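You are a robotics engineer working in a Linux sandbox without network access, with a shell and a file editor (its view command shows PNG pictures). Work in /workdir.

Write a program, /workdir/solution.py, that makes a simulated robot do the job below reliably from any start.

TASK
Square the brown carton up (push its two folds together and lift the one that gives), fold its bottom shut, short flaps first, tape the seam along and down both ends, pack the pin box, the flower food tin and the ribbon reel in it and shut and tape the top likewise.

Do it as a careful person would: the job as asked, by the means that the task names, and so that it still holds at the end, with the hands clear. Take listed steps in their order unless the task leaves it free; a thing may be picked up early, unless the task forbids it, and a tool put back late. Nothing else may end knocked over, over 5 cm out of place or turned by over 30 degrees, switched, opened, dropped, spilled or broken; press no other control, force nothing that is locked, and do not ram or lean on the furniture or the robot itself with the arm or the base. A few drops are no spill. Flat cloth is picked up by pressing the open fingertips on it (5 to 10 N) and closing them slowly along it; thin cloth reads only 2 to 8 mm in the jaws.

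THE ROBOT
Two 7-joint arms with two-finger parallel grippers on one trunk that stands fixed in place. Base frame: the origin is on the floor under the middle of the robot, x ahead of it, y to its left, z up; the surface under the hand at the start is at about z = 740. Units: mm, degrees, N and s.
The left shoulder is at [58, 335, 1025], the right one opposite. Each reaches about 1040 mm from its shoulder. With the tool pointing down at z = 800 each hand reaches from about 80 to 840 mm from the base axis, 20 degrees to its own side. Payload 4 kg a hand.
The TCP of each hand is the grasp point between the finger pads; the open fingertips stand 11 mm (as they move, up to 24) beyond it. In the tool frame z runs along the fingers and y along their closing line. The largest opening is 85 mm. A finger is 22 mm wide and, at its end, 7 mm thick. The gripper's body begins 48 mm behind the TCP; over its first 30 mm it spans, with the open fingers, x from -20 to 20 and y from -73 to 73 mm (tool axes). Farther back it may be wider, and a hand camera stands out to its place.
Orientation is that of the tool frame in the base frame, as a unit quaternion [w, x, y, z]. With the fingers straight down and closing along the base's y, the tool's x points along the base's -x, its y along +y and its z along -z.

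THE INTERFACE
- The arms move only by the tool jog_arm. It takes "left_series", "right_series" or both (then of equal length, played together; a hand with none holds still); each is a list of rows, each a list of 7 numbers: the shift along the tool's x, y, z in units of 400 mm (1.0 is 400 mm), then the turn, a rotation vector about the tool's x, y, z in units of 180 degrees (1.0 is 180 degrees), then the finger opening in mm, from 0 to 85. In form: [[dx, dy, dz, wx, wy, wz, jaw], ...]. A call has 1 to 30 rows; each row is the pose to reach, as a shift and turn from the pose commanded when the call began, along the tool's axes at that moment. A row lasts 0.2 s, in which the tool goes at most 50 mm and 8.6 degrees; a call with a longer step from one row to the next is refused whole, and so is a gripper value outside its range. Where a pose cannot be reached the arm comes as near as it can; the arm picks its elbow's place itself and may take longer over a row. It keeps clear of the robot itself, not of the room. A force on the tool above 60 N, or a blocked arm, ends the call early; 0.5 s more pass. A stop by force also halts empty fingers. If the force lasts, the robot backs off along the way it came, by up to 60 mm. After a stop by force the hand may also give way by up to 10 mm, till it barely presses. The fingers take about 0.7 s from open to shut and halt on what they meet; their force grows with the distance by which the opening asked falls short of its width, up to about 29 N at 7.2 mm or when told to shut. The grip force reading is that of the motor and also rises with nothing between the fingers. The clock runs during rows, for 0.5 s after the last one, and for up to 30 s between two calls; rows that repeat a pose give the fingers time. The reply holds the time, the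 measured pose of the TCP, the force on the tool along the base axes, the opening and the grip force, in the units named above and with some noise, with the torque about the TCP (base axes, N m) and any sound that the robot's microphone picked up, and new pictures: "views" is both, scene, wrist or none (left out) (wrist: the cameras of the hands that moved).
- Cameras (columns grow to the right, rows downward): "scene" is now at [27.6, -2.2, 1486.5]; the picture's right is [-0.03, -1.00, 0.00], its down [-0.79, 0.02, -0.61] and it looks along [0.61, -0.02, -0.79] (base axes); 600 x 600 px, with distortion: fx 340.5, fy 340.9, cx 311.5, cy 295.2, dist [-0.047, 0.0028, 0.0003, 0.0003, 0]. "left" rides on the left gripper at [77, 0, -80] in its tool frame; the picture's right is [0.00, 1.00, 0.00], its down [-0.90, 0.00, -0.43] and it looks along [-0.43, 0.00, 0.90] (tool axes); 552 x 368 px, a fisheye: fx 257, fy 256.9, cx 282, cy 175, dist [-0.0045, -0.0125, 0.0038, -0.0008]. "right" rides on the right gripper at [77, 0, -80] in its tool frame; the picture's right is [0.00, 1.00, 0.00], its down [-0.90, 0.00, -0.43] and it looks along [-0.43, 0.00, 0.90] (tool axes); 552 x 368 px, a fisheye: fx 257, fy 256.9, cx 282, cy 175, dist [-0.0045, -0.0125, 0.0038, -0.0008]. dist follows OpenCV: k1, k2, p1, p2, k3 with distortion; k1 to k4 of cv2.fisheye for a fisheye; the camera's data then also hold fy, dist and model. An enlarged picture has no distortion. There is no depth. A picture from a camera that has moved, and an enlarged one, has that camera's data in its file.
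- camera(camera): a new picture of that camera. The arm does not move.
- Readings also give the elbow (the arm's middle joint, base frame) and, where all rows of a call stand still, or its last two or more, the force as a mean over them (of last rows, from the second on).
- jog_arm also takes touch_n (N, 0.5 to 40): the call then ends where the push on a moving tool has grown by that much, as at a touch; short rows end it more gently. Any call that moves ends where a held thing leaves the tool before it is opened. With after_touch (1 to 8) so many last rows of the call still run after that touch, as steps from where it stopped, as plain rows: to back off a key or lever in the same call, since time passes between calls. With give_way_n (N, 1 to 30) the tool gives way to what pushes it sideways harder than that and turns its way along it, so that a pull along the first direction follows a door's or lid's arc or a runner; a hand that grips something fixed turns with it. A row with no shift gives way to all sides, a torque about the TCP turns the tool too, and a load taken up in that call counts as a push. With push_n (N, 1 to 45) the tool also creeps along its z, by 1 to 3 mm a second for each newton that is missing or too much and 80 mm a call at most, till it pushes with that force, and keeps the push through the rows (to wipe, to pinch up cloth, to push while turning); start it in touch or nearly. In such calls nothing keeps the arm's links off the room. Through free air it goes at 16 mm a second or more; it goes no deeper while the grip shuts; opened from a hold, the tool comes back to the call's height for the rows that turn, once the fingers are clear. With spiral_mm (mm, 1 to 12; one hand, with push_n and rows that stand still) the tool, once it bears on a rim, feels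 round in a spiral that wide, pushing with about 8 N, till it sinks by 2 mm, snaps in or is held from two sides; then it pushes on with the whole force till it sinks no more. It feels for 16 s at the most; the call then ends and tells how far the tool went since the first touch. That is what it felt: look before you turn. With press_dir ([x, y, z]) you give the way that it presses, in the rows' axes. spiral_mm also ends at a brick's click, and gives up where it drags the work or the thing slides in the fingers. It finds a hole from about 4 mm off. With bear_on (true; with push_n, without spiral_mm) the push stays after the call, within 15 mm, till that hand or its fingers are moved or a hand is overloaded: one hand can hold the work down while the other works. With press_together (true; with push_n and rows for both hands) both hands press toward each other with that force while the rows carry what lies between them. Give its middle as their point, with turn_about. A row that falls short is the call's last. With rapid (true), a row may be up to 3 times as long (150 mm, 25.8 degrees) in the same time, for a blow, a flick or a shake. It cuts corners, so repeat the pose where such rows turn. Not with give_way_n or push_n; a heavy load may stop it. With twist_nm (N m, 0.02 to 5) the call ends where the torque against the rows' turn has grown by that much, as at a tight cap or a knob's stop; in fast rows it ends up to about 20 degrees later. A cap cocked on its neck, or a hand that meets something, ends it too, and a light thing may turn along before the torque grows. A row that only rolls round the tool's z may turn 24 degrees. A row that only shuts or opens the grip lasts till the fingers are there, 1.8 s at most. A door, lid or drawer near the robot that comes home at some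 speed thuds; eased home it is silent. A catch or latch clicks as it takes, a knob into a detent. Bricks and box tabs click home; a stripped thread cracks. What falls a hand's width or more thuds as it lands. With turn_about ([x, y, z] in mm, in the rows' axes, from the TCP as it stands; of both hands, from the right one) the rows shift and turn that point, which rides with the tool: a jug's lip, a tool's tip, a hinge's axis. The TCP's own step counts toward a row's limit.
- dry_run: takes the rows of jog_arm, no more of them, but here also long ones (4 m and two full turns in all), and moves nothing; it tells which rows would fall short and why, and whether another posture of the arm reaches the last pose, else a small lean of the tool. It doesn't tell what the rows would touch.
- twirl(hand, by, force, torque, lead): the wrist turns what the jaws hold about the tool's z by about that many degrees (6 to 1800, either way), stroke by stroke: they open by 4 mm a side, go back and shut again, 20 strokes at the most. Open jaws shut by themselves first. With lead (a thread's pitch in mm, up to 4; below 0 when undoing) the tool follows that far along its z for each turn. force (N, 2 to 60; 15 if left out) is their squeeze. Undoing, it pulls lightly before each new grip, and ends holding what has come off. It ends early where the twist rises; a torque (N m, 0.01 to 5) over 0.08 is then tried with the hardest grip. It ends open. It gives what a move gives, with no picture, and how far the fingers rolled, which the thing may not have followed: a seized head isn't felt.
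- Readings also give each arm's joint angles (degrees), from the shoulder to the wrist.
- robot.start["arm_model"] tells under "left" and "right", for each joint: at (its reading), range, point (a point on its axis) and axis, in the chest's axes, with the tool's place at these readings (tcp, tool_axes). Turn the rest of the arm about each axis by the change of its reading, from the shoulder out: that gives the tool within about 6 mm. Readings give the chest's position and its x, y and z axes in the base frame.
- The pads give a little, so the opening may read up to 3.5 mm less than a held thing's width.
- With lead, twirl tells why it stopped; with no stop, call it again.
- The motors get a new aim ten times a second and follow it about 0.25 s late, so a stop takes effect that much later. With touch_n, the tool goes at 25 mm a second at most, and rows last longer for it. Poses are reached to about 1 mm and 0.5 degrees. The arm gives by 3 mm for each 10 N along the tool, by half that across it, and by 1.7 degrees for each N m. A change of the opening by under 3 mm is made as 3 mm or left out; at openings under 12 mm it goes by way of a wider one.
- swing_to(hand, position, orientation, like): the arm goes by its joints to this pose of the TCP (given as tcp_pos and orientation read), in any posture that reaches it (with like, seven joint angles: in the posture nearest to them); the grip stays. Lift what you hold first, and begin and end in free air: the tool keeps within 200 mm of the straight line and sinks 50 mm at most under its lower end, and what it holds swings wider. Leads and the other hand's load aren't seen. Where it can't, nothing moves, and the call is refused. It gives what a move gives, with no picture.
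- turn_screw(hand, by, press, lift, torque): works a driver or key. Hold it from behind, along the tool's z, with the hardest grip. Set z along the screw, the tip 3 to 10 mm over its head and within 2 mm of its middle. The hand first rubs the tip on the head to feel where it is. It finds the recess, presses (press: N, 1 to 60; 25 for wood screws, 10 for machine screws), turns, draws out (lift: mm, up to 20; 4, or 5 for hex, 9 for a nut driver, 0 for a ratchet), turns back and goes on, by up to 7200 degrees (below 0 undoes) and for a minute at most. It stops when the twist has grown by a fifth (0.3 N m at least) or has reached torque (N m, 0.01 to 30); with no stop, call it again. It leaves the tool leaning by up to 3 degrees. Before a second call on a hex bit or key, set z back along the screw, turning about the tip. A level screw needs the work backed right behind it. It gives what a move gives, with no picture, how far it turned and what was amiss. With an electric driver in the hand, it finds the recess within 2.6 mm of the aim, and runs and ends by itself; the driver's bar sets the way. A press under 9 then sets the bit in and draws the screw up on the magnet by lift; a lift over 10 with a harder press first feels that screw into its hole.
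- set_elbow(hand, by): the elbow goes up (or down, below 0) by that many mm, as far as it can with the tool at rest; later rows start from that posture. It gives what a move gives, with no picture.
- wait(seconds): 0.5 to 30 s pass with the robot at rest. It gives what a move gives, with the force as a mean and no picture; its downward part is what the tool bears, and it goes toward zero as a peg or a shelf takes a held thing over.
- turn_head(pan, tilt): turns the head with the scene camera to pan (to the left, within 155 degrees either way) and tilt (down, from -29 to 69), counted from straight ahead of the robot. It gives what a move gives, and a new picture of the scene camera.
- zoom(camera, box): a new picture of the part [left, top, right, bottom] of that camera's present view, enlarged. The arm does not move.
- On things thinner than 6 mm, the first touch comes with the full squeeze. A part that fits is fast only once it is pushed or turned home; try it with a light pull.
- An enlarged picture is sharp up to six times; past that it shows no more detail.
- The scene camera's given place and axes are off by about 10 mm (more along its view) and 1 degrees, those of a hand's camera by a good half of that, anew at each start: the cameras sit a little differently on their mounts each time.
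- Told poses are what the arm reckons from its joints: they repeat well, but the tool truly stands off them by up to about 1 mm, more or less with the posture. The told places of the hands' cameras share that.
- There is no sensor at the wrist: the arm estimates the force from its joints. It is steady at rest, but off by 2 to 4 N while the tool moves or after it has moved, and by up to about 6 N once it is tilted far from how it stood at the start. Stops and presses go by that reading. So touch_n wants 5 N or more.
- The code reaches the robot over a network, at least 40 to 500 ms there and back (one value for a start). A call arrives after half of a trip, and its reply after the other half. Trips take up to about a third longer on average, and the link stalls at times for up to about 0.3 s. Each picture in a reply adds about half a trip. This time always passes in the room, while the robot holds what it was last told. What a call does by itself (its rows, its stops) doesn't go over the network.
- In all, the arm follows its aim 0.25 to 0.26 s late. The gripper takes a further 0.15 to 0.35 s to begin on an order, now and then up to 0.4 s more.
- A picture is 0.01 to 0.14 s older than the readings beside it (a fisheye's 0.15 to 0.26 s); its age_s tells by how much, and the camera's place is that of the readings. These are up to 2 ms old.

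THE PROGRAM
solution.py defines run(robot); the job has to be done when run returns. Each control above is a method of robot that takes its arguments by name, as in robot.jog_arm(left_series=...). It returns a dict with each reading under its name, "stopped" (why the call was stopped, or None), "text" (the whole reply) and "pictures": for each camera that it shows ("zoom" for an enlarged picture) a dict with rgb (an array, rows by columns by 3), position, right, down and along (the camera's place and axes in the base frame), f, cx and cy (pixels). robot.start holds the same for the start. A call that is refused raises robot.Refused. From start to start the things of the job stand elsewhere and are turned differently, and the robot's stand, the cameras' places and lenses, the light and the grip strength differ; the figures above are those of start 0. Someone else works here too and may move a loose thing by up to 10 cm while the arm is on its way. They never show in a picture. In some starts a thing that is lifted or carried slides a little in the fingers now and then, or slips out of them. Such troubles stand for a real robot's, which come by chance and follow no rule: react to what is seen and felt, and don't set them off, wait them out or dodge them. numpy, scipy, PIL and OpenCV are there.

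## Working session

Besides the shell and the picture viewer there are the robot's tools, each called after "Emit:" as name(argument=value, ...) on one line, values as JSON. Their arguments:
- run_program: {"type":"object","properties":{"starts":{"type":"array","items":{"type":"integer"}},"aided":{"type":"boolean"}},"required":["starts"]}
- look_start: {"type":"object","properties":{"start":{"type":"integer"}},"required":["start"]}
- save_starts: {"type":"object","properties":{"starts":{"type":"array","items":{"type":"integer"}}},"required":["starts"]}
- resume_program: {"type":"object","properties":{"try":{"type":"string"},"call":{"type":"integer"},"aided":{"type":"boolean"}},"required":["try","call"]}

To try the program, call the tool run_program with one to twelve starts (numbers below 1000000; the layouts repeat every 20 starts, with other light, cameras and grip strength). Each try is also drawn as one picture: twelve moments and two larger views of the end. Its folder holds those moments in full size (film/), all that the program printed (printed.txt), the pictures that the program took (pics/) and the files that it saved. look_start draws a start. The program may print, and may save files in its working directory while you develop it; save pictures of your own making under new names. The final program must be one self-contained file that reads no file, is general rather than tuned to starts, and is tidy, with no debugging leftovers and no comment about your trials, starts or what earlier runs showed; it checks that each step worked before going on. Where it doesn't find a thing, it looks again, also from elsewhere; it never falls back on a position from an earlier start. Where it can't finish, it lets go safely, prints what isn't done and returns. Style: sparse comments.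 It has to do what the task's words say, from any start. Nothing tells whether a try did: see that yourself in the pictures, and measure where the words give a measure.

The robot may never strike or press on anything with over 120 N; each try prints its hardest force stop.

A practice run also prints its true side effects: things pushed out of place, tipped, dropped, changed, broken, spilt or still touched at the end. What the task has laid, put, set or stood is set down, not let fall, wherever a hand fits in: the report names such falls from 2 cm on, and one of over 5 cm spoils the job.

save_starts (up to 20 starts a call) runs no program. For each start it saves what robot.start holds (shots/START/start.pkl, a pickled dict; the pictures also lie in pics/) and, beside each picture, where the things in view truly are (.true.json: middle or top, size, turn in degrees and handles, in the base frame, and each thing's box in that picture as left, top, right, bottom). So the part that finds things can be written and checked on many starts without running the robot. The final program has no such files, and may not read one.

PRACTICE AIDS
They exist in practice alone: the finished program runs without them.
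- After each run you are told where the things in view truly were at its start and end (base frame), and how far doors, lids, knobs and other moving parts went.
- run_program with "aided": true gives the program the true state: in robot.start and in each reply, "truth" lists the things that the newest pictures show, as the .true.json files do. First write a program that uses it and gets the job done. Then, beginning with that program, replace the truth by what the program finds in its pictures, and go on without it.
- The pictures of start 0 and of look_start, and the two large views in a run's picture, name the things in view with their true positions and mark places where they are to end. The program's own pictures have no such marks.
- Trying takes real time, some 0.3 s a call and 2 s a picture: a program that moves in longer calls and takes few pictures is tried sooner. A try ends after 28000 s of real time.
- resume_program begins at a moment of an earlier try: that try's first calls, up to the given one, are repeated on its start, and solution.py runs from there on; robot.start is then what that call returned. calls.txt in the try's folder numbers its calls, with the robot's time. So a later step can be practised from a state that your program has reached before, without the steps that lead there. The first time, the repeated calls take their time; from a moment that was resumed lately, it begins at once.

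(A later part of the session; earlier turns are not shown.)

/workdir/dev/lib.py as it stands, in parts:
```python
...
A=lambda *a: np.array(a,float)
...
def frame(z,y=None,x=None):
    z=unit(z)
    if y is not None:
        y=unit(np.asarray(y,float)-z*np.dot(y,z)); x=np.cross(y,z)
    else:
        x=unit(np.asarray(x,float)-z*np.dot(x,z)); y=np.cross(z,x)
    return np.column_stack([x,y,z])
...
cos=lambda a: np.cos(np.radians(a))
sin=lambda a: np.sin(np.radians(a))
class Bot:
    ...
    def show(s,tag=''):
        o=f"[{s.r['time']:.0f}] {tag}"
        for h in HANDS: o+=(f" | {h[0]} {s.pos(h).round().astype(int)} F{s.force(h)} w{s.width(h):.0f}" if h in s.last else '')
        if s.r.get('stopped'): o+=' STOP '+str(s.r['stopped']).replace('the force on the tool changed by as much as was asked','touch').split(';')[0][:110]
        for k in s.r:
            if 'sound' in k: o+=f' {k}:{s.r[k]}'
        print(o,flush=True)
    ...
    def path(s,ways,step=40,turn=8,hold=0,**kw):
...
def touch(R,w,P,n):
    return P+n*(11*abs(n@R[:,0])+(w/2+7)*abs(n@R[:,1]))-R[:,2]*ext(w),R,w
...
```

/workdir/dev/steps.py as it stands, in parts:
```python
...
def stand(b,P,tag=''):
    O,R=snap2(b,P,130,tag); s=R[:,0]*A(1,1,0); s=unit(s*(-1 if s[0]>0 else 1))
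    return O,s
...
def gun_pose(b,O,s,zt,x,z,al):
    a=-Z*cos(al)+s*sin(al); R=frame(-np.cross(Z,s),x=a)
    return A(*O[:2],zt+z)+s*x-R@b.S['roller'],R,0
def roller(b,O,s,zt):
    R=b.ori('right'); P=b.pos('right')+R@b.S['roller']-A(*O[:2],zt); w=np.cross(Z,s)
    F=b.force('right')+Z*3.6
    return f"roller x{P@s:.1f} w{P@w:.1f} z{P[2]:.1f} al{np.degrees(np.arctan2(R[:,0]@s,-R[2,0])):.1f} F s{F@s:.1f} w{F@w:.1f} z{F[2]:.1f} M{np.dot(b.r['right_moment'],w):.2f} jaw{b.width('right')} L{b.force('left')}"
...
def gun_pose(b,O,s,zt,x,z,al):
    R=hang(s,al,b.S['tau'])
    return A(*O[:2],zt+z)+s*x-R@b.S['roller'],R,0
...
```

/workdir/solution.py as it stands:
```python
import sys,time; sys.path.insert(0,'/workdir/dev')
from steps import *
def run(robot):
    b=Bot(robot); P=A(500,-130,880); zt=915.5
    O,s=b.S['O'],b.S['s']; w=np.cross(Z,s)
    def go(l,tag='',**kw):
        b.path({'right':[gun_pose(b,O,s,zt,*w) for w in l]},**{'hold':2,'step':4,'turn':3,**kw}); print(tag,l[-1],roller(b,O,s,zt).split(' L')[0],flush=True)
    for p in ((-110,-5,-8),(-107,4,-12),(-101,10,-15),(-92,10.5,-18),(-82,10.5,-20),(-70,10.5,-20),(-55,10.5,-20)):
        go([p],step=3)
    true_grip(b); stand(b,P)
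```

```bash
cd /workdir; ls; ls runs; wc -l dev/*.py solution.py; cat dev/lib.py
```

```text
dev
m.png
m2.png
pics
runs
shots
solution.py
start0
002_start0
003_start0
004_start0
005_start0
006_start2
007_start2
008_start2
009_start2
010_start2
011_start2
012_start2
013_start2
014_start2
015_start2
016_start2
017_start2
018_start2
019_start2
020_start2
021_start2
022_start2
023_start2
024_start2
025_start2
026_start2
027_start2
028_start2
029_start2
030_start2
   25 dev/geo.py
   17 dev/iktape.py
   22 dev/iktest.py
  208 dev/lib.py
   15 dev/mont.py
   17 dev/scan.py
   87 dev/steps.py
   13 dev/topall.py
   10 solution.py
  414 total
import numpy as np, cv2, json, os, pickle, re
from scipy.spatial.transform import Rotation as Rot
np.set_printoptions(precision=1, suppress=True, linewidth=200)
A=lambda *a: np.array(a,float)
X,Y,Z=np.eye(3)
def unit(v): v=np.asarray(v,float); return v/np.linalg.norm(v)
def rot(axis,deg): return Rot.from_rotvec(unit(axis)*np.radians(deg)).as_matrix()
def q2m(q): return Rot.from_quat([q[1],q[2],q[3],q[0]]).as_matrix()
def m2q(m): q=Rot.from_matrix(m).as_quat(); return [float(q[3]),float(q[0]),float(q[1]),float(q[2])]
def frame(z,y=None,x=None):
    z=unit(z)
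    if y is not None:
        y=unit(np.asarray(y,float)-z*np.dot(y,z)); x=np.cross(y,z)
    else:
        x=unit(np.asarray(x,float)-z*np.dot(x,z)); y=np.cross(z,x)
    return np.column_stack([x,y,z])
DOWN=frame(-Z,y=Y)
def down(yaw): return rot(Z,yaw)@DOWN
def angle(R1,R2): return np.degrees(Rot.from_matrix(R1.T@R2).magnitude())
HANDS=('left','right')
def ramp(a,b,m):
    rv=Rot.from_matrix(a[1].T@b[1]).as_rotvec()
    return [(a[0]+(b[0]-a[0])*t,a[1]@Rot.from_rotvec(rv*t).as_matrix(),a[2]+(b[2]-a[2])*t) for t in np.arange(1,m+1)/m]
cos=lambda a: np.cos(np.radians(a))
sin=lambda a: np.sin(np.radians(a))
class Bot:
    def __init__(s,robot):
        s.robot=robot; s.r=robot.start; s.p={}; s.R={}; s.jaw={}
        s.truth={}; s.last=HANDS; s.S={}
        s.take(robot.start)
        for h in HANDS:
            s.sync(h); s.jaw[h]=min(85,s.r[h+'_gripper_width'])
        import glob
        fs=[f for f in glob.glob('/workdir/runs/*/state_*.pkl') if -2.5<float(f.split('_')[-1][:-4])-s.r['time']<0.06]
        for f in sorted(fs,key=lambda f:(float(f.split('_')[-1][:-4]),f))[::-1]:
            d=pickle.load(open(f,'rb'))
            if all(np.linalg.norm(d['m'][h]-s.pos(h))<1 for h in HANDS): s.p,s.R,s.jaw=d['p'],d['R'],d['jaw']; s.S=d.get('S',{}); print('state',f); break
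    def save(s):
        pickle.dump(dict(p=s.p,R=s.R,jaw=s.jaw,S=s.S,m={h:s.pos(h) for h in HANDS}),open('state_%.1f.pkl'%s.r['time'],'wb'))
    def take(s,r):
        if 'left_tcp_pos' in r: s.r=r
        t=r.get('truth')
        if t:
            for o in (t['things'] if isinstance(t,dict) else t): s.truth[o['name'].replace('brown carton ','')]=o
        return r
    def pos(s,h): return np.array(s.r[h+'_tcp_pos'],float)
    def ori(s,h): return q2m(s.r[h+'_orientation'])
    def force(s,h): return np.array(s.r[h+'_contact_force'],float)
    def width(s,h): return s.r[h+'_gripper_width']
    def joints(s,h): return np.array(s.r[h+'_joint angles'],float)
    def sync(s,h): s.p[h]=s.pos(h); s.R[h]=s.ori(h)
    def show(s,tag=''):
        o=f"[{s.r['time']:.0f}] {tag}"
        for h in HANDS: o+=(f" | {h[0]} {s.pos(h).round().astype(int)} F{s.force(h)} w{s.width(h):.0f}" if h in s.last else '')
        if s.r.get('stopped'): o+=' STOP '+str(s.r['stopped']).replace('the force on the tool changed by as much as was asked','touch').split(';')[0][:110]
        for k in s.r:
            if 'sound' in k: o+=f' {k}:{s.r[k]}'
        print(o,flush=True)
    def row(s,h,p,R,j):
        d=s.R[h].T@(p-s.p[h])/400
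        w=Rot.from_matrix(s.R[h].T@R).as_rotvec()/np.pi
        return [float(v) for v in (*d,*w,np.clip(j,0,85))]
    def play(s,rows,**kw):
        n=max(len(v) for v in rows.values())
        rows={h:v+[v[-1]]*(n-len(v)) for h,v in rows.items()}
        views=kw.pop('views',None); s.last=tuple(rows); i=0
        while i<n:
            a={h+'_series':[s.row(h,*w) for w in v[i:i+30]] for h,v in rows.items()}
            if views and i+30>=n: a['views']=views
            r=s.take(s.robot.jog_arm(**a,**kw)); short='short' in extra(r) or 'commanded pose' in extra(r)
            left=r['stopped'] and 'left the tool' in r['stopped']
            k=min(n,i+(int(re.search(r'row (\d+)',r['stopped']).group(1)) if left else 30))
            for h,v in rows.items():
                s.p[h],s.R[h],s.jaw[h]=v[k-1]
                if r['stopped'] or short or 'push_n' in kw or 'give_way_n' in kw: s.sync(h)
            if extra(r): print('  !',extra(r)[:400])
            s.save()
            if left:
                rows={h:v[:k]+ramp((s.p[h],s.R[h],v[k-1][2]),v[k-1],2)+v[k:] for h,v in rows.items()}; n+=2
            elif r['stopped'] or short: break
            i=k
        return r
    def path(s,ways,step=40,turn=8,hold=0,**kw):
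        n=max(len(v) for v in ways.values())
        cur={h:(s.p[h],s.R[h],s.jaw[h]) for h in ways}; rows={h:[] for h in ways}
        for i in range(n):
            nxt={}
            for h,v in ways.items():
                w=tuple(v[i])+(None,)*3 if i<len(v) else (None,)*3
                nxt[h]=tuple(c if x is None else x for x,c in zip(w[:3],cur[h]))
            m=max(1,*[int(np.ceil(max(np.linalg.norm(nxt[h][0]-cur[h][0])/step,angle(cur[h][1],nxt[h][1])/turn)-1e-6)) for h in ways])
            for h in ways:
                (p0,R0,j0),(p1,R1,j1)=cur[h],nxt[h]
                rv=Rot.from_matrix(R0.T@R1).as_rotvec()
                for k in range(1,m+1):
                    t=k/m; rows[h].append((p0+(np.asarray(p1,float)-p0)*t,R0@Rot.from_rotvec(rv*t).as_matrix(),j0+(j1-j0)*t))
                cur[h]=rows[h][-1]
        for h in rows: rows[h]+=[rows[h][-1]]*hold
        return s.play(rows,**kw)
    def move(s,h,p=None,R=None,j=None,**kw): return s.path({h:[(p,R,j)]},**kw)
    def grip(s,h,j,**kw): return s.play({h:[(s.p[h],s.R[h],j)]},**kw)
    def cam(s,c): r=s.take(s.robot.camera(camera=c)); s.save(); return r['pictures'][c]
    def zoom(s,c,box): r=s.take(s.robot.zoom(camera=c,box=[int(v) for v in box])); s.save(); return r['pictures']['zoom']
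def project(c,P):
    P=np.asarray(P,float); d=P-c['position']
    x,y,z=d@c['right'],d@c['down'],d@c['along']
    k=c.get('dist')
    if c.get('model')=='fisheye':
        r=np.hypot(x,y)+1e-9; t=np.arctan2(r,z); t2=t*t
        g=t*(1+t2*(k[0]+t2*(k[1]+t2*(k[2]+t2*k[3]))))/r; x,y=x*g,y*g
    else:
        x,y=x/z,y/z
        if k is not None:
            r2=x*x+y*y; g=1+r2*(k[0]+r2*(k[1]+r2*k[4]))
            x,y=x*g+2*k[2]*x*y+k[3]*(r2+2*x*x),y*g+k[2]*(r2+2*y*y)+2*k[3]*x*y
    return np.stack([c['cx']+c['f']*x,c['cy']+c.get('fy',c['f'])*y],-1)
def zoom_at(b,cam,c,P,half):
    u,v=project(c,P); return b.zoom(cam,[u-half,v-half,u+half,v+half])
def load(path):
    c=json.load(open(path[:-4]+'.json'))
    for k in ('position','right','down','along','dist'):
        if k in c: c[k]=np.array(c[k],float)
    c['rgb']=cv2.imread(path)[:,:,::-1].copy(); return c
def rectify(c,o,u,v,nu,nv,res):
    a=(np.arange(int(nu/res))+.5)*res; bb=(np.arange(int(nv/res))+.5)*res
    P=o+a[None,:,None]*u+bb[:,None,None]*v
    m=project(c,P).astype(np.float32)
    m[(P-c['position'])@c['along']<1]=-10
    return cv2.remap(c['rgb'],m[...,0],m[...,1],cv2.INTER_LINEAR)
def gridded(c,o,u,v,a0,a1,b0,b1,res,g=10):
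    im=rectify(c,o+a0*u+b0*v,u,v,a1-a0,b1-b0,res)[:,:,::-1].copy(); ov=im.copy()
    for a in range(int(np.ceil(a0/g))*g,int(a1),g):
        x=int((a-a0)/res); cv2.line(ov,(x,0),(x,im.shape[0]),(255,255,0),1); cv2.putText(im,str(a),(x+1,10),0,.35,(0,0,255),1); cv2.putText(ov,str(a),(x+1,10),0,.35,(0,0,255),1)
    for a in range(int(np.ceil(b0/g))*g,int(b1),g):
        y=int((a-b0)/res); cv2.line(ov,(0,y),(im.shape[1],y),(255,255,0),1); cv2.putText(im,str(a),(0,y-1),0,.35,(0,0,255),1); cv2.putText(ov,str(a),(0,y-1),0,.35,(0,0,255),1)
    return cv2.addWeighted(im,.75,ov,.25,0)
CAM_P=A(77,0,-80); CAM_R=np.column_stack([A(0,1,0),unit(A(-.9025,0,-.4307)),unit(A(-.4307,0,.9025))])
def cam_pose(pos,target,tooly):
    Rc=frame(np.asarray(target)-pos,x=tooly); R=Rc@CAM_R.T
    return pos-R@CAM_P,R
class Arm:
    def __init__(s,m,chest=A(0,0,1025)):
        s.at=np.array(m['at']); s.lim=np.array(m['range']); s.pt=np.array(m['point'])+chest
        s.ax=np.array([unit(a) for a in m['axis']]); s.tcp=np.array(m['tcp'])+chest
        u,_,vt=np.linalg.svd(np.array(m['tool_axes']).T); s.R0=u@vt
    def fk(s,q):
        Rs=Rot.from_rotvec(s.ax*np.radians(q-s.at)[:,None]).as_matrix()
        R=np.eye(3); t=np.zeros(3); pts=[]; axs=[]
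        for i in range(7):
            pts.append(R@s.pt[i]+t); axs.append(R@s.ax[i])
            t=t+R@(s.pt[i]-Rs[i]@s.pt[i]); R=R@Rs[i]
        return R@s.tcp+t,R@s.R0,np.array(pts),np.array(axs)
    def ik(s,p,R,q,n=30,center=0.0):
        q=np.array(q,float)
        for _ in range(n):
            p0,R0,pts,axs=s.fk(q)
            e=np.r_[(p-p0)/300,Rot.from_matrix(R@R0.T).as_rotvec()]
            if np.linalg.norm(e)<1e-3 and not center: break
            J=np.vstack([np.cross(axs,p0-pts).T/300,axs.T])
            Ji=J.T@np.linalg.inv(J@J.T+1e-3*np.eye(6))
            d=Ji@e
            if center:
                mid=s.lim.mean(1); half=(s.lim[:,1]-s.lim[:,0])/2
                d+=center*(np.eye(7)-Ji@J)@(-((q-mid)/half)**5)
            d=np.degrees(d); d*=min(1,15/max(1e-9,abs(d).max()))
            q=np.clip(q+d,s.lim[:,0],s.lim[:,1])
        p0,R0,_,_=s.fk(q)
        return q,np.linalg.norm(p-p0)+3*angle(R,R0)
def ext(w): return 11+np.sqrt(57.15**2-(w/2-5)**2)-43.1-0.6*(85-w)/85
def angles(b):
    o=''
    for k in ('right wall','back wall','left wall','left bottom flap','right bottom flap','front bottom flap','back bottom flap','left top flap','right top flap','front top flap','back top flap'):
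        if k in b.truth: o+=' '+''.join(w[0] for w in k.split())+'=%d'%b.truth[k]['now']
    for k in ('brown carton','inside'):
        if k in b.truth: t=b.truth[k]; o+=f" {k[:3]}:{t.get('centre',t.get('top'))} y{t['yaw']} t{t.get('tilt')}"
    return o
def extra(r):
    return ' // '.join(l for l in r['text'].split('\n') if not l.startswith(('time','left_','right_','chest','head','left joints','right joints','truth')))
def snap(b,P=None,half=110,tag=''):
    b.truth={}
    if P is None: b.cam('scene')
    else:
        if not hasattr(b,'sc'): b.sc=b.cam('scene')
        zoom_at(b,'scene',b.sc,P,half)
    print('   ',tag,angles(b),flush=True)

def true_frame(b):
    t=b.truth; h=u=None
    for k in ('right wall','back wall','left wall'):
        if k in t: h=-A(*t[k]['axis'])
    for k,sg in (('front bottom flap',-1),('front top flap',1),('back bottom flap',1),('back top flap',-1)):
        if k in t: u=sg*A(*t[k]['axis']); break
    if h is None or u is None or 'brown carton' not in t: return None
    R=frame(np.cross(u,h),x=u)
    return A(*t['brown carton']['centre'])+R[:,2]*71.5,R
def snap2(b,P,half=110,tag=''):
    b.truth={}
    if not hasattr(b,'sc'): b.sc=b.cam('scene'); b.truth={}
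    zoom_at(b,'scene',b.sc,P,half)
    o=''
    for k in ('left wall','left bottom flap','right bottom flap','front bottom flap','back bottom flap','left top flap','right top flap','front top flap','back top flap'):
        if k in b.truth: o+=' '+''.join(w[0] for w in k.split())+'=%d'%b.truth[k]['now']
    f=true_frame(b)
    if f: o+=' O%s u%s h%s'%(f[0].round().astype(int),(f[1][:,0]*100).round().astype(int),(f[1][:,1]*100).round().astype(int))
    print('   ',tag,o,flush=True); return f
def touch(R,w,P,n):
    return P+n*(11*abs(n@R[:,0])+(w/2+7)*abs(n@R[:,1]))-R[:,2]*ext(w),R,w
SIDE={'left':-1,'right':1}
```

```bash
cd /workdir; cat dev/steps.py; echo -----------; cat solution.py; echo ----------; cat dev/geo.py
```

```text
from lib import *
T=740.
def stand(b,P,tag=''):
    O,R=snap2(b,P,130,tag); s=R[:,0]*A(1,1,0); s=unit(s*(-1 if s[0]>0 else 1))
    return O,s
def yaw_of(v): return np.degrees(np.arctan2(v[1],v[0]))
def spin(b,hand,p,yaw,j=None):
    """way points to tool-down at this yaw, going round the way that joint 7 allows"""
    now=yaw_of(-(b.R[hand][:,0]) if abs(b.R[hand][2,0])<.9 else np.cross(Z,b.R[hand][:,1]))
    now=(now+35)%360-35 if hand=='left' else (now-35)%-360+35
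    n=int(abs(yaw-now)/90)+1
    return [(b.p[hand]+(p-b.p[hand])*k/n,down(now+(yaw-now)*k/n),j) for k in range(1,n+1)]
def turn(b,O,u,O1,yaw1):
    y0=yaw_of(u)
    def pose(t,dz=0,j=0):
        y=y0+(yaw1-y0)*t
        return O+(O1-O)*t+rot(Z,y)@X*101.8+Z*(118-8+dz),down(y-90),j
    b.path({'right':[(b.p['right']+Z*150,)],'left':[(b.p['left']+Z*150+Y*80,)]})
    b.path({'right':spin(b,'right',pose(0,60)[0],y0-90,40)+[pose(0,0,40)]}); b.grip('right',0); b.show('pinch')
    b.path({'right':[pose(t) for t in np.linspace(0,1,13)[1:]]},step=20); b.show('turned')
    b.grip('right',40); b.move('right',b.p['right']+Z*60)
def short_flaps(b,O,s,rim,top=160):
    def pose(k,g,off=0):
        e=-SIDE[k]*s; lam=np.interp(g,[100,150],[15,10])
        f=Z*cos(g)-e*sin(g); n=e*cos(g)+Z*sin(g)
        return touch(frame(-Z*cos(lam)-e*sin(lam),x=e),0,A(*O[:2],rim)+e*100+f*48+n*(3.5+off),n)
    def go(l,**kw): b.path({k:[pose(k,*w) for w in l] for k in SIDE},**kw)
    ya=yaw_of(-s)
    b.path({k:spin(b,k,pose(k,0,25)[0]+Z*70,ya-(180 if k=='right' else 0),0) for k in SIDE})
    go([(0,20)]); b.show(); print(b.joints('left'),b.joints('right'))
    go([(g,) for g in range(0,top+1,8)],step=10,hold=3); b.show('short'); snap2(b,O,130)
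    go([(g,) for g in range(top,60,-10)],step=12)
    b.path({k:[(b.p[k]+Z*80-SIDE[k]*s*50,)] for k in SIDE})
def long_flaps(b,O,s,rim):
    w=np.cross(Z,s)
    def pose(k,g,off=0):
        e=SIDE[k]*w; lam=42
        f=Z*cos(g)-e*sin(g); n=e*cos(g)+Z*sin(g)
        return touch(frame(-Z*cos(lam)-e*sin(lam),x=Z),0,A(*O[:2],rim+4)+e*70+f*np.interp(g,[0,90],[56,46])+n*(3.5+off),n)
    def go(l,**kw): b.path({k:[pose(k,*x) for x in l] for k in SIDE},**kw)
    b.path({k:[(b.p[k]+SIDE[k]*w*130,)] for k in SIDE})
    b.path({k:[(pose(k,0,40)[0]+Z*40,pose(k,0)[1]),pose(k,0,15)] for k in SIDE}); b.show()
    go([(g,) for g in range(0,31,5)],step=6); b.show(30)
    go([(g,) for g in range(35,101,5)],step=6,hold=2); b.show('long'); snap2(b,O,130)
    go([(g,) for g in range(90,30,-10)],step=10)
    b.path({k:[(b.p[k]+Z*60+SIDE[k]*w*90,)] for k in SIDE})
def hold_pose(O,s,zt,dz,x=25):
    R=frame(-Z*cos(15)-s*sin(15),x=s)
    return touch(R,56,A(*O[:2],zt+dz)+s*x,Z)
def take_gun(b,c,yaw,ga=-48):
    a=rot(Z,yaw)@X; bb=np.cross(a,Z); P=A(c[0],c[1],768)+a*ga+bb*17
    b.path({'right':spin(b,'right',A(P[0],P[1],max(900,b.p['right'][2])),yaw-180,50)+[(P+Z*70,),(P,)]})
    b.grip('right',0); b.show('gun'); b.S['home']=(b.p['right'],b.R['right'])
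    b.S['roller']=b.R['right'].T@(A(c[0],c[1],769)+a*141.5+bb*50.5-b.p['right'])
    b.move('right',P+Z*270,step=30); b.show('lifted')
def gun_pose(b,O,s,zt,x,z,al):
    a=-Z*cos(al)+s*sin(al); R=frame(-np.cross(Z,s),x=a)
    return A(*O[:2],zt+z)+s*x-R@b.S['roller'],R,0
def roller(b,O,s,zt):
    R=b.ori('right'); P=b.pos('right')+R@b.S['roller']-A(*O[:2],zt); w=np.cross(Z,s)
    F=b.force('right')+Z*3.6
    return f"roller x{P@s:.1f} w{P@w:.1f} z{P[2]:.1f} al{np.degrees(np.arctan2(R[:,0]@s,-R[2,0])):.1f} F s{F@s:.1f} w{F@w:.1f} z{F[2]:.1f} M{np.dot(b.r['right_moment'],w):.2f} jaw{b.width('right')} L{b.force('left')}"
def gun_in_hand(b):
    b.truth={}; b.cam('right'); g=b.truth['red tape gun']; R=b.ori('right'); p=b.pos('right')
    c=R.T@(A(*g['centre'])-p); h=R.T@(A(*g['handles'][0])-p); v=c-h
    tau=np.degrees(np.arctan2(v[2],v[0]))
    return tau,c,g
def hang(s,al,tau):
    a=-Z*cos(al)+s*sin(al); w=np.cross(Z,s)
    return frame(-w*cos(tau)+a*sin(tau),x=a)
def gun_pose(b,O,s,zt,x,z,al):
    R=hang(s,al,b.S['tau'])
    return A(*O[:2],zt+z)+s*x-R@b.S['roller'],R,0
def true_grip(b):
    tau,c,g=gun_in_hand(b); a=A(cos(tau),0,sin(tau))
    b.S['tau']=tau; b.S['roller']=c+a*141.5+Y*50.5; print('tau',tau,c)
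def set_gun(b,s,tau=-18):
    w=np.cross(Z,s); P=A(430,-150,1200)
    stop=P-Z*95-s*12-w*29; RL=frame(w*cos(10)-Z*sin(10),x=Z); pl=stop-RL[:,2]*ext(0)-w*2
    b.path({'right':[(A(450,-350,1100),down(yaw_of(w)-180)),(P,hang(s,0,45))],'left':[(pl-w*150,RL,0),(pl-w*60,)]}); b.show()
    b.path({'left':[(pl,)]})
    b.path({'right':[(P,hang(s,0,tau))]},turn=4,hold=2); b.show('set')
    b.path({'left':[(pl-w*100,)]}); true_grip(b)
def side_pose(O,s,zt,dz,x=0,lam=30):
    w=np.cross(Z,s); R=frame(-Z*cos(lam)+w*sin(lam),x=Z)
    R=frame(-Z*cos(lam)+w*sin(lam),x=-w)
    return touch(R,56,A(*O[:2],zt+dz)+s*x-w*52,Z)
-----------
import sys,time; sys.path.insert(0,'/workdir/dev')
from steps import *
def run(robot):
    b=Bot(robot); P=A(500,-130,880); zt=915.5
    O,s=b.S['O'],b.S['s']; w=np.cross(Z,s)
    def go(l,tag='',**kw):
        b.path({'right':[gun_pose(b,O,s,zt,*w) for w in l]},**{'hold':2,'step':4,'turn':3,**kw}); print(tag,l[-1],roller(b,O,s,zt).split(' L')[0],flush=True)
    for p in ((-110,-5,-8),(-107,4,-12),(-101,10,-15),(-92,10.5,-18),(-82,10.5,-20),(-70,10.5,-20),(-55,10.5,-20)):
        go([p],step=3)
    true_grip(b); stand(b,P)
----------
import sys; sys.path.insert(0,'dev')
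from lib import *
SH={'left':A(58,335,1025),'right':A(58,-335,1025)}
def geo(h,p,R):
    W=p-R[:,2]*310; d=W-SH[h]; D=np.linalg.norm(d)
    if D>735 or D<242: return D,999,W
    n=d/D; a=(421**2-314**2+D*D)/(2*D); r=np.sqrt(421**2-a*a)
    up=unit(Z-n*n[2]); side=np.cross(n,up); best=999
    for sw in range(-80,81,10):
        E=SH[h]+n*a+r*(up*cos(sw)+side*sin(sw))
        best=min(best,np.degrees(np.arccos(unit(W-E)@R[:,2])))
    return D,best,W
def gunpose(roller,s,al,tau,ga=-70):
    a=-Z*cos(al)+s*sin(al); w=np.cross(Z,s); bb=np.cross(a,w)
    return roller+a*(ga-141.5)+bb*(17-50.5),frame(-w*cos(tau)+a*sin(tau),x=a)
if __name__=='__main__':
 for tau in (0,20,40):
  for yaw in (-120,-135,-150,-165,-180,150,135,120,105,90):
    o=''
    for cx,cy in ((520,-130),(520,-30)):
        s=rot(Z,yaw)@X; C=A(cx,cy,880)
        for x,z,al in ((-116,-55,35),(-116,-55,0),(0,12,-20),(116,-75,-55)):
            D,be,W=geo('right',*gunpose(C+s*x+Z*z,s,al,tau)); o+=' %3d/%3d'%(D,be)
        o+=' %s |'%W.round().astype(int)
    print(tau,yaw,o,flush=True)
```

```bash
cd /workdir; ls runs/030_start2 runs/030_start2/pics runs/030_start2/film; cat runs/030_start2/printed.txt; tail -20 runs/030_start2/calls.txt; cat shots/2/pics/000_scene.true.json | head -c 5000
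```

```text
runs/030_start2:
calls.txt
film
film.png
pics
printed.txt
solution.py
state_221.8.pkl
state_224.3.pkl
state_226.7.pkl
state_229.3.pkl
state_231.9.pkl
state_233.8.pkl
state_236.0.pkl

runs/030_start2/film:
00_217s.png
01_217s.png
02_229s.png
03_229s.png
04_229s.png
05_229s.png
06_237s.png
07_237s.png
08_237s.png
09_237s.png
10_237s.png
11_237s.png

runs/030_start2/pics:
147_zoom.json
147_zoom.png
156_right.json
156_right.png
157_scene.json
157_scene.png
158_zoom.json
158_zoom.png
state /workdir/runs/028_start2/state_216.7.pkl
  ! heard: rip
 (-110, -5, -8) roller x-112.5 w0.7 z-4.4 al-8.5 F s-1.3 w0.3 z0.2 M0.49 jaw22.1
 (-107, 4, -12) roller x-109.4 w-0.1 z5.2 al-12.6 F s-3.0 w0.5 z2.3 M0.54 jaw22.1
  ! heard: rip
 (-101, 10, -15) roller x-102.9 w-0.1 z11.1 al-15.3 F s-2.6 w1.5 z3.0 M0.35 jaw22.1
 (-92, 10.5, -18) roller x-96.6 w0.4 z14.5 al-19.2 F s-2.9 w0.4 z9.2 M0.71 jaw22.1
 (-82, 10.5, -20) roller x-83.3 w-0.8 z15.3 al-20.5 F s0.1 w-1.7 z10.0 M0.25 jaw22.1
  ! heard: rip
 (-70, 10.5, -20) roller x-71.3 w-0.9 z15.5 al-20.5 F s-0.1 w-1.4 z10.8 M0.43 jaw22.1
  ! heard: rip
 (-55, 10.5, -20) roller x-56.1 w-0.6 z15.5 al-20.5 F s-0.0 w-0.7 z9.1 M0.34 jaw22.1
tau -13.48219506330911 [ 45.6 -18.3 -13.2]
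      lw=89 lbf=90 rbf=90 fbf=90 bbf=90 ltf=0 ftf=1 btf=0 O[ 485 -113  861] u[99 16  0] h[   0    0 -100]
97 203.5 s zoom
98 206.1 s jog_arm
99 207.6 s jog_arm
100 209.0 s jog_arm
101 210.4 s jog_arm
102 212.3 s jog_arm
103 214.5 s jog_arm
104 216.7 s jog_arm
105 217.0 s camera
106 217.4 s zoom
107 221.8 s jog_arm
108 224.3 s jog_arm
109 226.7 s jog_arm
110 229.3 s jog_arm
111 231.9 s jog_arm
112 233.8 s jog_arm
113 236.0 s jog_arm
114 236.3 s camera
115 236.7 s camera
116 237.1 s zoom
{"time_s": 0.0, "things": [{"name": "brown carton", "centre": [565.0, -100.0, 742.0], "size": [200.0, 101.0, 4.0], "yaw": -99.0, "tilt": 0, "foot_top_z": [740.0, 743.0]}, {"name": "pin box", "centre": [639.0, 122.0, 754.0], "size": [80.0, 50.0, 28.0], "yaw": 135.0, "tilt": 0, "foot_top_z": [740.0, 768.0], "box": [198, 268, 230, 298]}, {"name": "brown carton inside", "top": [521.0, -94.0, 813.0], "size": [188.0, 128.0], "yaw": -99.0}, {"name": "flower food tin", "centre": [490.0, 107.0, 760.0], "size": [52.0, 52.0, 40.0], "yaw": -126.0, "tilt": 0, "foot_top_z": [740.0, 780.0], "box": [212, 311, 234, 335]}, {"name": "ribbon reel", "centre": [401.0, 127.0, 755.0], "size": [54.0, 54.0, 30.0], "yaw": 130.0, "tilt": 0, "foot_top_z": [740.0, 770.0], "box": [206, 343, 230, 367]}, {"name": "brown carton left bottom flap", "centre": [488.0, -58.0, 748.0], "handles": [[458.0, -76.0, 749.0]], "moves": "turns", "axis": [-0.15, -0.99, 0.03], "pivot": [523.0, -63.0, 748.0], "now": 0.0, "shut_open": [90.0, 0.0], "box": [259, 301, 308, 327]}, {"name": "brown carton back bottom flap", "centre": [459.0, -226.0, 751.0], "handles": [[427.0, -254.0, 751.0]], "moves": "turns", "axis": [-0.15, -0.99, 0.0], "pivot": [494.0, -231.0, 751.0], "now": 0.0, "shut_open": [90.0, 0.0], "box": [308, 297, 380, 324]}, {"name":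 "brown carton back wall", "centre": [544.0, -239.0, 751.0], "moves": "turns", "axis": [-0.99, 0.15, 0.0], "pivot": [530.0, -337.0, 749.0], "now": 178.0, "shut_open": [90.0, 0.0], "box": [304, 269, 376, 303]}, {"name": "brown carton left wall", "centre": [570.0, -70.0, 748.0], "moves": "turns", "axis": [-0.99, 0.15, 0.0], "pivot": [559.0, -140.0, 749.0], "now": 2.0, "shut_open": [90.0, 0.0], "box": [258, 275, 307, 306]}, {"name": "brown carton front bottom flap", "centre": [480.0, -87.0, 742.0], "handles": [[458.0, -51.0, 742.0]], "moves": "turns", "axis": [0.15, 0.99, 0.0], "pivot": [515.0, -93.0, 742.0], "now": 0.0, "shut_open": [90.0, 0.0], "box": [259, 303, 330, 329]}, {"name": "brown carton back top flap", "centre": [630.0, -251.0, 751.0], "handles": [[657.0, -255.0, 751.0]], "moves": "turns", "axis": [0.15, 0.99, 0.0], "pivot": [594.0, -246.0, 751.0], "now": 0.0, "shut_open": [90.0, 0.0], "box": [303, 253, 367, 274]}, {"name": "brown carton left top flap", "centre": [651.0, -83.0, 748.0], "handles": [[678.0, -87.0, 748.0]], "moves": "turns", "axis": [0.15, 0.99, -0.03], "pivot": [616.0, -77.0, 748.0], "now": 0.0, "shut_open": [90.0, 0.0], "box": [259, 258, 303, 280]}, {"name": "red tape gun", "centre": [536.0, -480.0, 769.0], "size": [307.0, 125.0, 58.0], "yaw": 8.0, "tilt": 0, "foot_top_z": [740.0, 798.0], "handles": [[445.0, -511.0, 769.0]], "box": [388, 226, 456, 310]}, {"name": "brown carton front top flap", "centre": [650.0, -113.0, 742.0], "handles": [[677.0, -117.0, 742.0]], "moves": "turns", "axis": [-0.15, -0.99, 0.0], "pivot": [615.0, -108.0, 742.0], "now": 0.0, "shut_open": [90.0, 0.0], "box": [302, 259, 305, 275]}, {"name": "carton leaflet", "centre": [836.0, -218.0, 873.0], "size": [420.0, 193.0, 265.0], "yaw": -86.0, "tilt": 0, "foot_top_z": [740.0, 1005.0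], "box": [233, 137, 376, 257]}]}
```

View /workdir/start0/pics/000_scene.png

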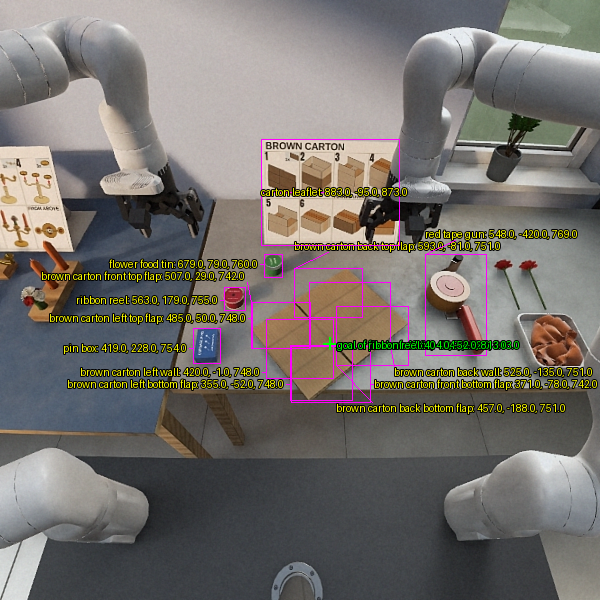

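View /workdir/runs/030_start2/pics/158_zoom.png

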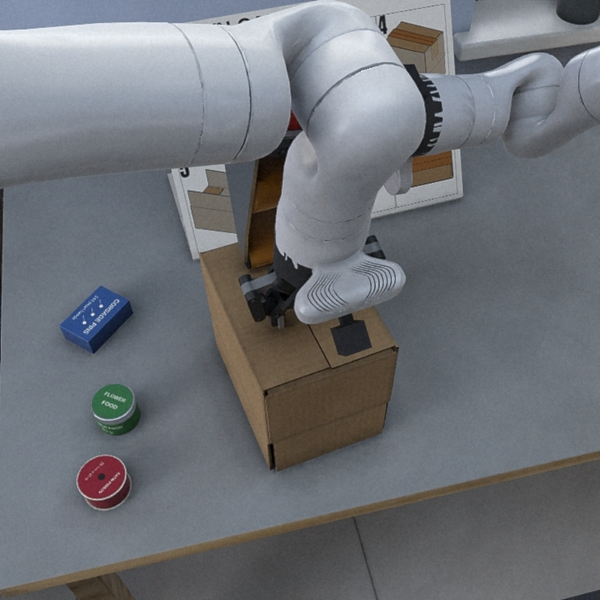

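View /workdir/runs/030_start2/pics/156_right.png

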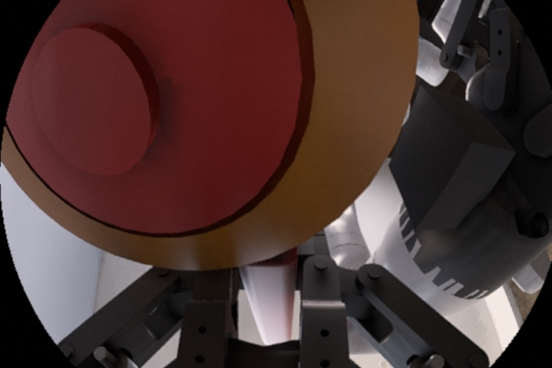

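View /workdir/runs/030_start2/film/11_237s.png

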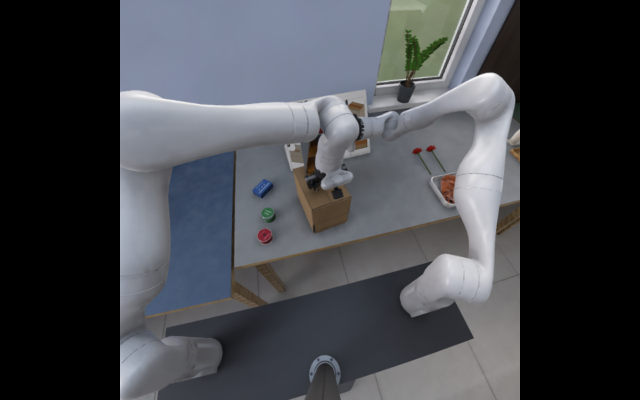

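```bash
cd /workdir; cat > solution.py <<'E'
import sys,time; sys.path.insert(0,'/workdir/dev')
from steps import *
def run(robot):
    b=Bot(robot); P=A(500,-130,880); zt=915.5
    O,s=b.S['O'],b.S['s']; w=np.cross(Z,s); print(O,s,b.S['roller'],b.S['tau'])
    def go(l,tag='',**kw):
        b.path({'right':[gun_pose(b,O,s,zt,*w) for w in l]},**{'hold':2,'step':4,'turn':3,**kw}); print(tag,l[-1],roller(b,O,s,zt),flush=True)
    go([(-55,13,-20)])
    b.path({'left':[(b.p['left']+Z*40,),(b.p['left']+Z*60-w*170,)]},step=20); b.show('off')
    stand(b,P)
    go([(0,13,-25)],step=8); go([(50,13,-35)],step=8); go([(90,13,-45)],step=8)
    stand(b,P)
    R=frame(-Z*cos(25)+w*sin(25),x=-w)
    hp=lambda dz: touch(R,56,A(*O[:2],zt+dz)-s*30,Z)
    b.path({'left':[(hp(40)[0]-w*150,R,56),hp(30),hp(5)]}); b.path({'left':[hp(-5)]},step=4,hold=2); b.show('hold')
    for p in ((103,12,-52),(111,7,-56),(113.5,0,-58),(113.5,-15,-58),(113.5,-40,-58),(113.5,-75,-58)):
        go([p],step=4)
    stand(b,P)
E
```

```text
(no output)
```

Emit:
resume_program(try="030_start2", call=116, aided=true)

```text
start 2: the program ran to its end; ended at 275 s after 18 calls; force stops 0; side effects: sundries back bottom is still touched; tape gun is still touched; picture: runs/031_start2/film.png
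truly, at the start (base frame, mm): brown carton middle [565.0, -100.0, 742.0], turned -99.0 degrees; pin box middle [639.0, 122.0, 754.0], turned 135.0 degrees; brown carton inside top [521.0, -94.0, 813.0], turned -99.0 degrees; flower food tin middle [490.0, 107.0, 760.0], turned -126.0 degrees; ribbon reel middle [401.0, 127.0, 755.0], turned 130.0 degrees; brown carton left bottom flap middle [488.0, -58.0, 748.0], turned to 0.0 degrees (shut 90.0, open 0.0); brown carton back bottom flap middle [459.0, -226.0, 751.0], turned to 0.0 degrees (shut 90.0, open 0.0); brown carton back wall middle [544.0, -239.0, 751.0], turned to 178.0 degrees (shut 90.0, open 0.0); brown carton left wall middle [570.0, -70.0, 748.0], turned to 2.0 degrees (shut 90.0, open 0.0); brown carton front bottom flap middle [480.0, -87.0, 742.0], turned to 0.0 degrees (shut 90.0, open 0.0); brown carton back top flap middle [630.0, -251.0, 751.0], turned to 0.0 degrees (shut 90.0, open 0.0); brown carton left top flap middle [651.0, -83.0, 748.0], turned to 0.0 degrees (shut 90.0, open 0.0); red tape gun middle [536.0, -480.0, 769.0], turned 8.0 degrees; brown carton front top flap middle [650.0, -113.0, 742.0], turned to 0.0 degrees (shut 90.0, open 0.0); carton leaflet middle [836.0, -218.0, 873.0], turned -86.0 degrees
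truly, at the end (base frame, mm): brown carton middle [496.0, -184.0, 861.0], turned 9.0 degrees; pin box middle [639.0, 122.0, 754.0], turned 135.0 degrees; brown carton inside top [485.0, -113.0, 906.0], turned 9.0 degrees; flower food tin middle [490.0, 107.0, 760.0], turned -126.0 degrees; ribbon reel middle [401.0, 127.0, 755.0], turned 130.0 degrees; brown carton right bottom flap middle [551.0, -102.0, 908.0], turned to 90.0 degrees (shut 90.0, open 0.0); brown carton back bottom flap middle [481.0, -77.0, 912.0], turned to 90.3 degrees (shut 90.0, open 0.0); brown carton front bottom flap middle [491.0, -149.0, 912.0], turned to 90.2 degrees (shut 90.0, open 0.0); red tape gun middle [280.0, -147.0, 958.0], turned 9.0 degrees; brown carton left bottom flap middle [420.0, -124.0, 908.0], turned to 90.0 degrees (shut 90.0, open 0.0); brown carton back wall middle [475.0, -42.0, 861.0], turned to 90.9 degrees (shut 90.0, open 0.0); brown carton right wall middle [586.0, -96.0, 861.0], turned to 89.1 degrees (shut 90.0, open 0.0); brown carton left wall middle [385.0, -130.0, 861.0], turned to 89.1 degrees (shut 90.0, open 0.0); brown carton back top flap middle [475.0, -42.0, 775.0], turned to 0.3 degrees (shut 90.0, open 0.0); brown carton left top flap middle [385.0, -130.0, 779.0], turned to 0.0 degrees (shut 90.0, open 0.0); carton leaflet middle [836.0, -218.0, 873.0], turned -86.0 degrees
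truly, parts that move: brown carton left bottom flap turns from 90 (shut) to 0 (open) degrees: 0 at the start, 0 to 90 on the way, 90 at the end; brown carton back bottom flap turns from 90 (shut) to 0 (open) degrees: 0 at the start, 0 to 90.3 on the way, 90.3 at the end; brown carton back wall turns from 90 (shut) to 0 (open) degrees: 178 at the start, 90.9 to 178 on the way, 90.9 at the end; brown carton left wall turns from 90 (shut) to 0 (open) degrees: 2 at the start, 2 to 89.1 on the way, 89.1 at the end; brown carton front bottom flap turns from 90 (shut) to 0 (open) degrees: 0 at the start, 0 to 90.3 on the way, 90.2 at the end; brown carton back top flap turns from 90 (shut) to 0 (open) degrees: 0 at the start, 0 to 0.3 on the way, 0.3 at the end; brown carton left top flap turns from 90 (shut) to 0 (open) degrees: 0 at the start, 0 to 0 on the way, 0 at the end; brown carton front top flap turns from 90 (shut) to 0 (open) degrees: 0 at the start, 0 to 1.1 on the way, 1 at the end
state /workdir/runs/030_start2/state_236.0.pkl
[ 485.6 -113.4  861. ] [-1.  -0.2  0. ] [183.2  32.2 -46.2] -13.48219506330911
 (-55, 13, -20) roller x-54.7 w-0.1 z12.7 al-19.7 F s1.4 w-0.5 z0.9 M0.00 jaw22.1 L[ 1.3  0.1 11.3]
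  ! stopped in row 3 (left hand): the held thing left the tool; the commanded pose is now the measured one
[243] off | l [428  50 987] F[ 0.7 -0.9  1.4] w55
      lw=89 lbf=90 rbf=90 fbf=90 bbf=90 ltf=0 rtf=0 btf=0 O[ 485 -113  861] u[99 16  0] h[   0    0 -100]
 (0, 13, -25) roller x0.5 w0.0 z12.5 al-24.6 F s1.6 w-0.1 z1.8 M-0.21 jaw22.1 L[ 0.8 -0.9  1.1]
  ! heard: snap
 (50, 13, -35) roller x50.8 w-1.0 z13.1 al-34.7 F s2.8 w-0.3 z1.6 M-0.38 jaw22.1 L[ 0.8 -0.6  1. ]
 (90, 13, -45) roller x90.1 w-0.3 z13.7 al-44.8 F s1.7 w-0.3 z2.5 M-0.20 jaw22.1 L[ 0.8 -0.5  1. ]
      lw=89 lbf=90 rbf=90 fbf=90 bbf=90 ltf=0 ftf=1 btf=0 O[ 485 -113  861] u[99 16  0] h[   0    0 -100]
[260] hold | l [ 514 -100  936] F[ 0.3 -2.1  4.9] w55
 (103, 12, -52) roller x103.9 w-0.3 z11.5 al-51.5 F s1.5 w-0.8 z1.8 M-0.42 jaw22.1 L[ 0.4 -2.1  4.9]
 (111, 7, -56) roller x111.8 w0.4 z7.7 al-55.7 F s-0.4 w-0.1 z1.6 M-0.39 jaw22.1 L[ 0.4 -2.2  4.9]
 (113.5, 0, -58) roller x114.5 w-0.0 z-0.6 al-57.5 F s-0.1 w0.2 z2.4 M-0.37 jaw22.1 L[ 0.5 -2.1  4.9]
 (113.5, -15, -58) roller x114.5 w0.8 z-14.7 al-57.7 F s0.3 w-0.2 z1.8 M-0.26 jaw22.1 L[ 0.4 -2.2  4.9]
 (113.5, -40, -58) roller x114.3 w0.1 z-39.1 al-57.8 F s1.9 w-0.2 z2.1 M-0.44 jaw22.1 L[ 0.6 -2.3  4.8]
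 (113.5, -75, -58) roller x114.1 w-0.1 z-74.3 al-57.9 F s2.1 w1.7 z2.5 M-0.24 jaw22.1 L[ 0.5 -2.2  4.9]
      lw=89 lbf=90 rbf=90 fbf=90 bbf=90 ltf=0 btf=0 O[ 485 -113  861] u[99 16  0] h[   0    0 -100]
```

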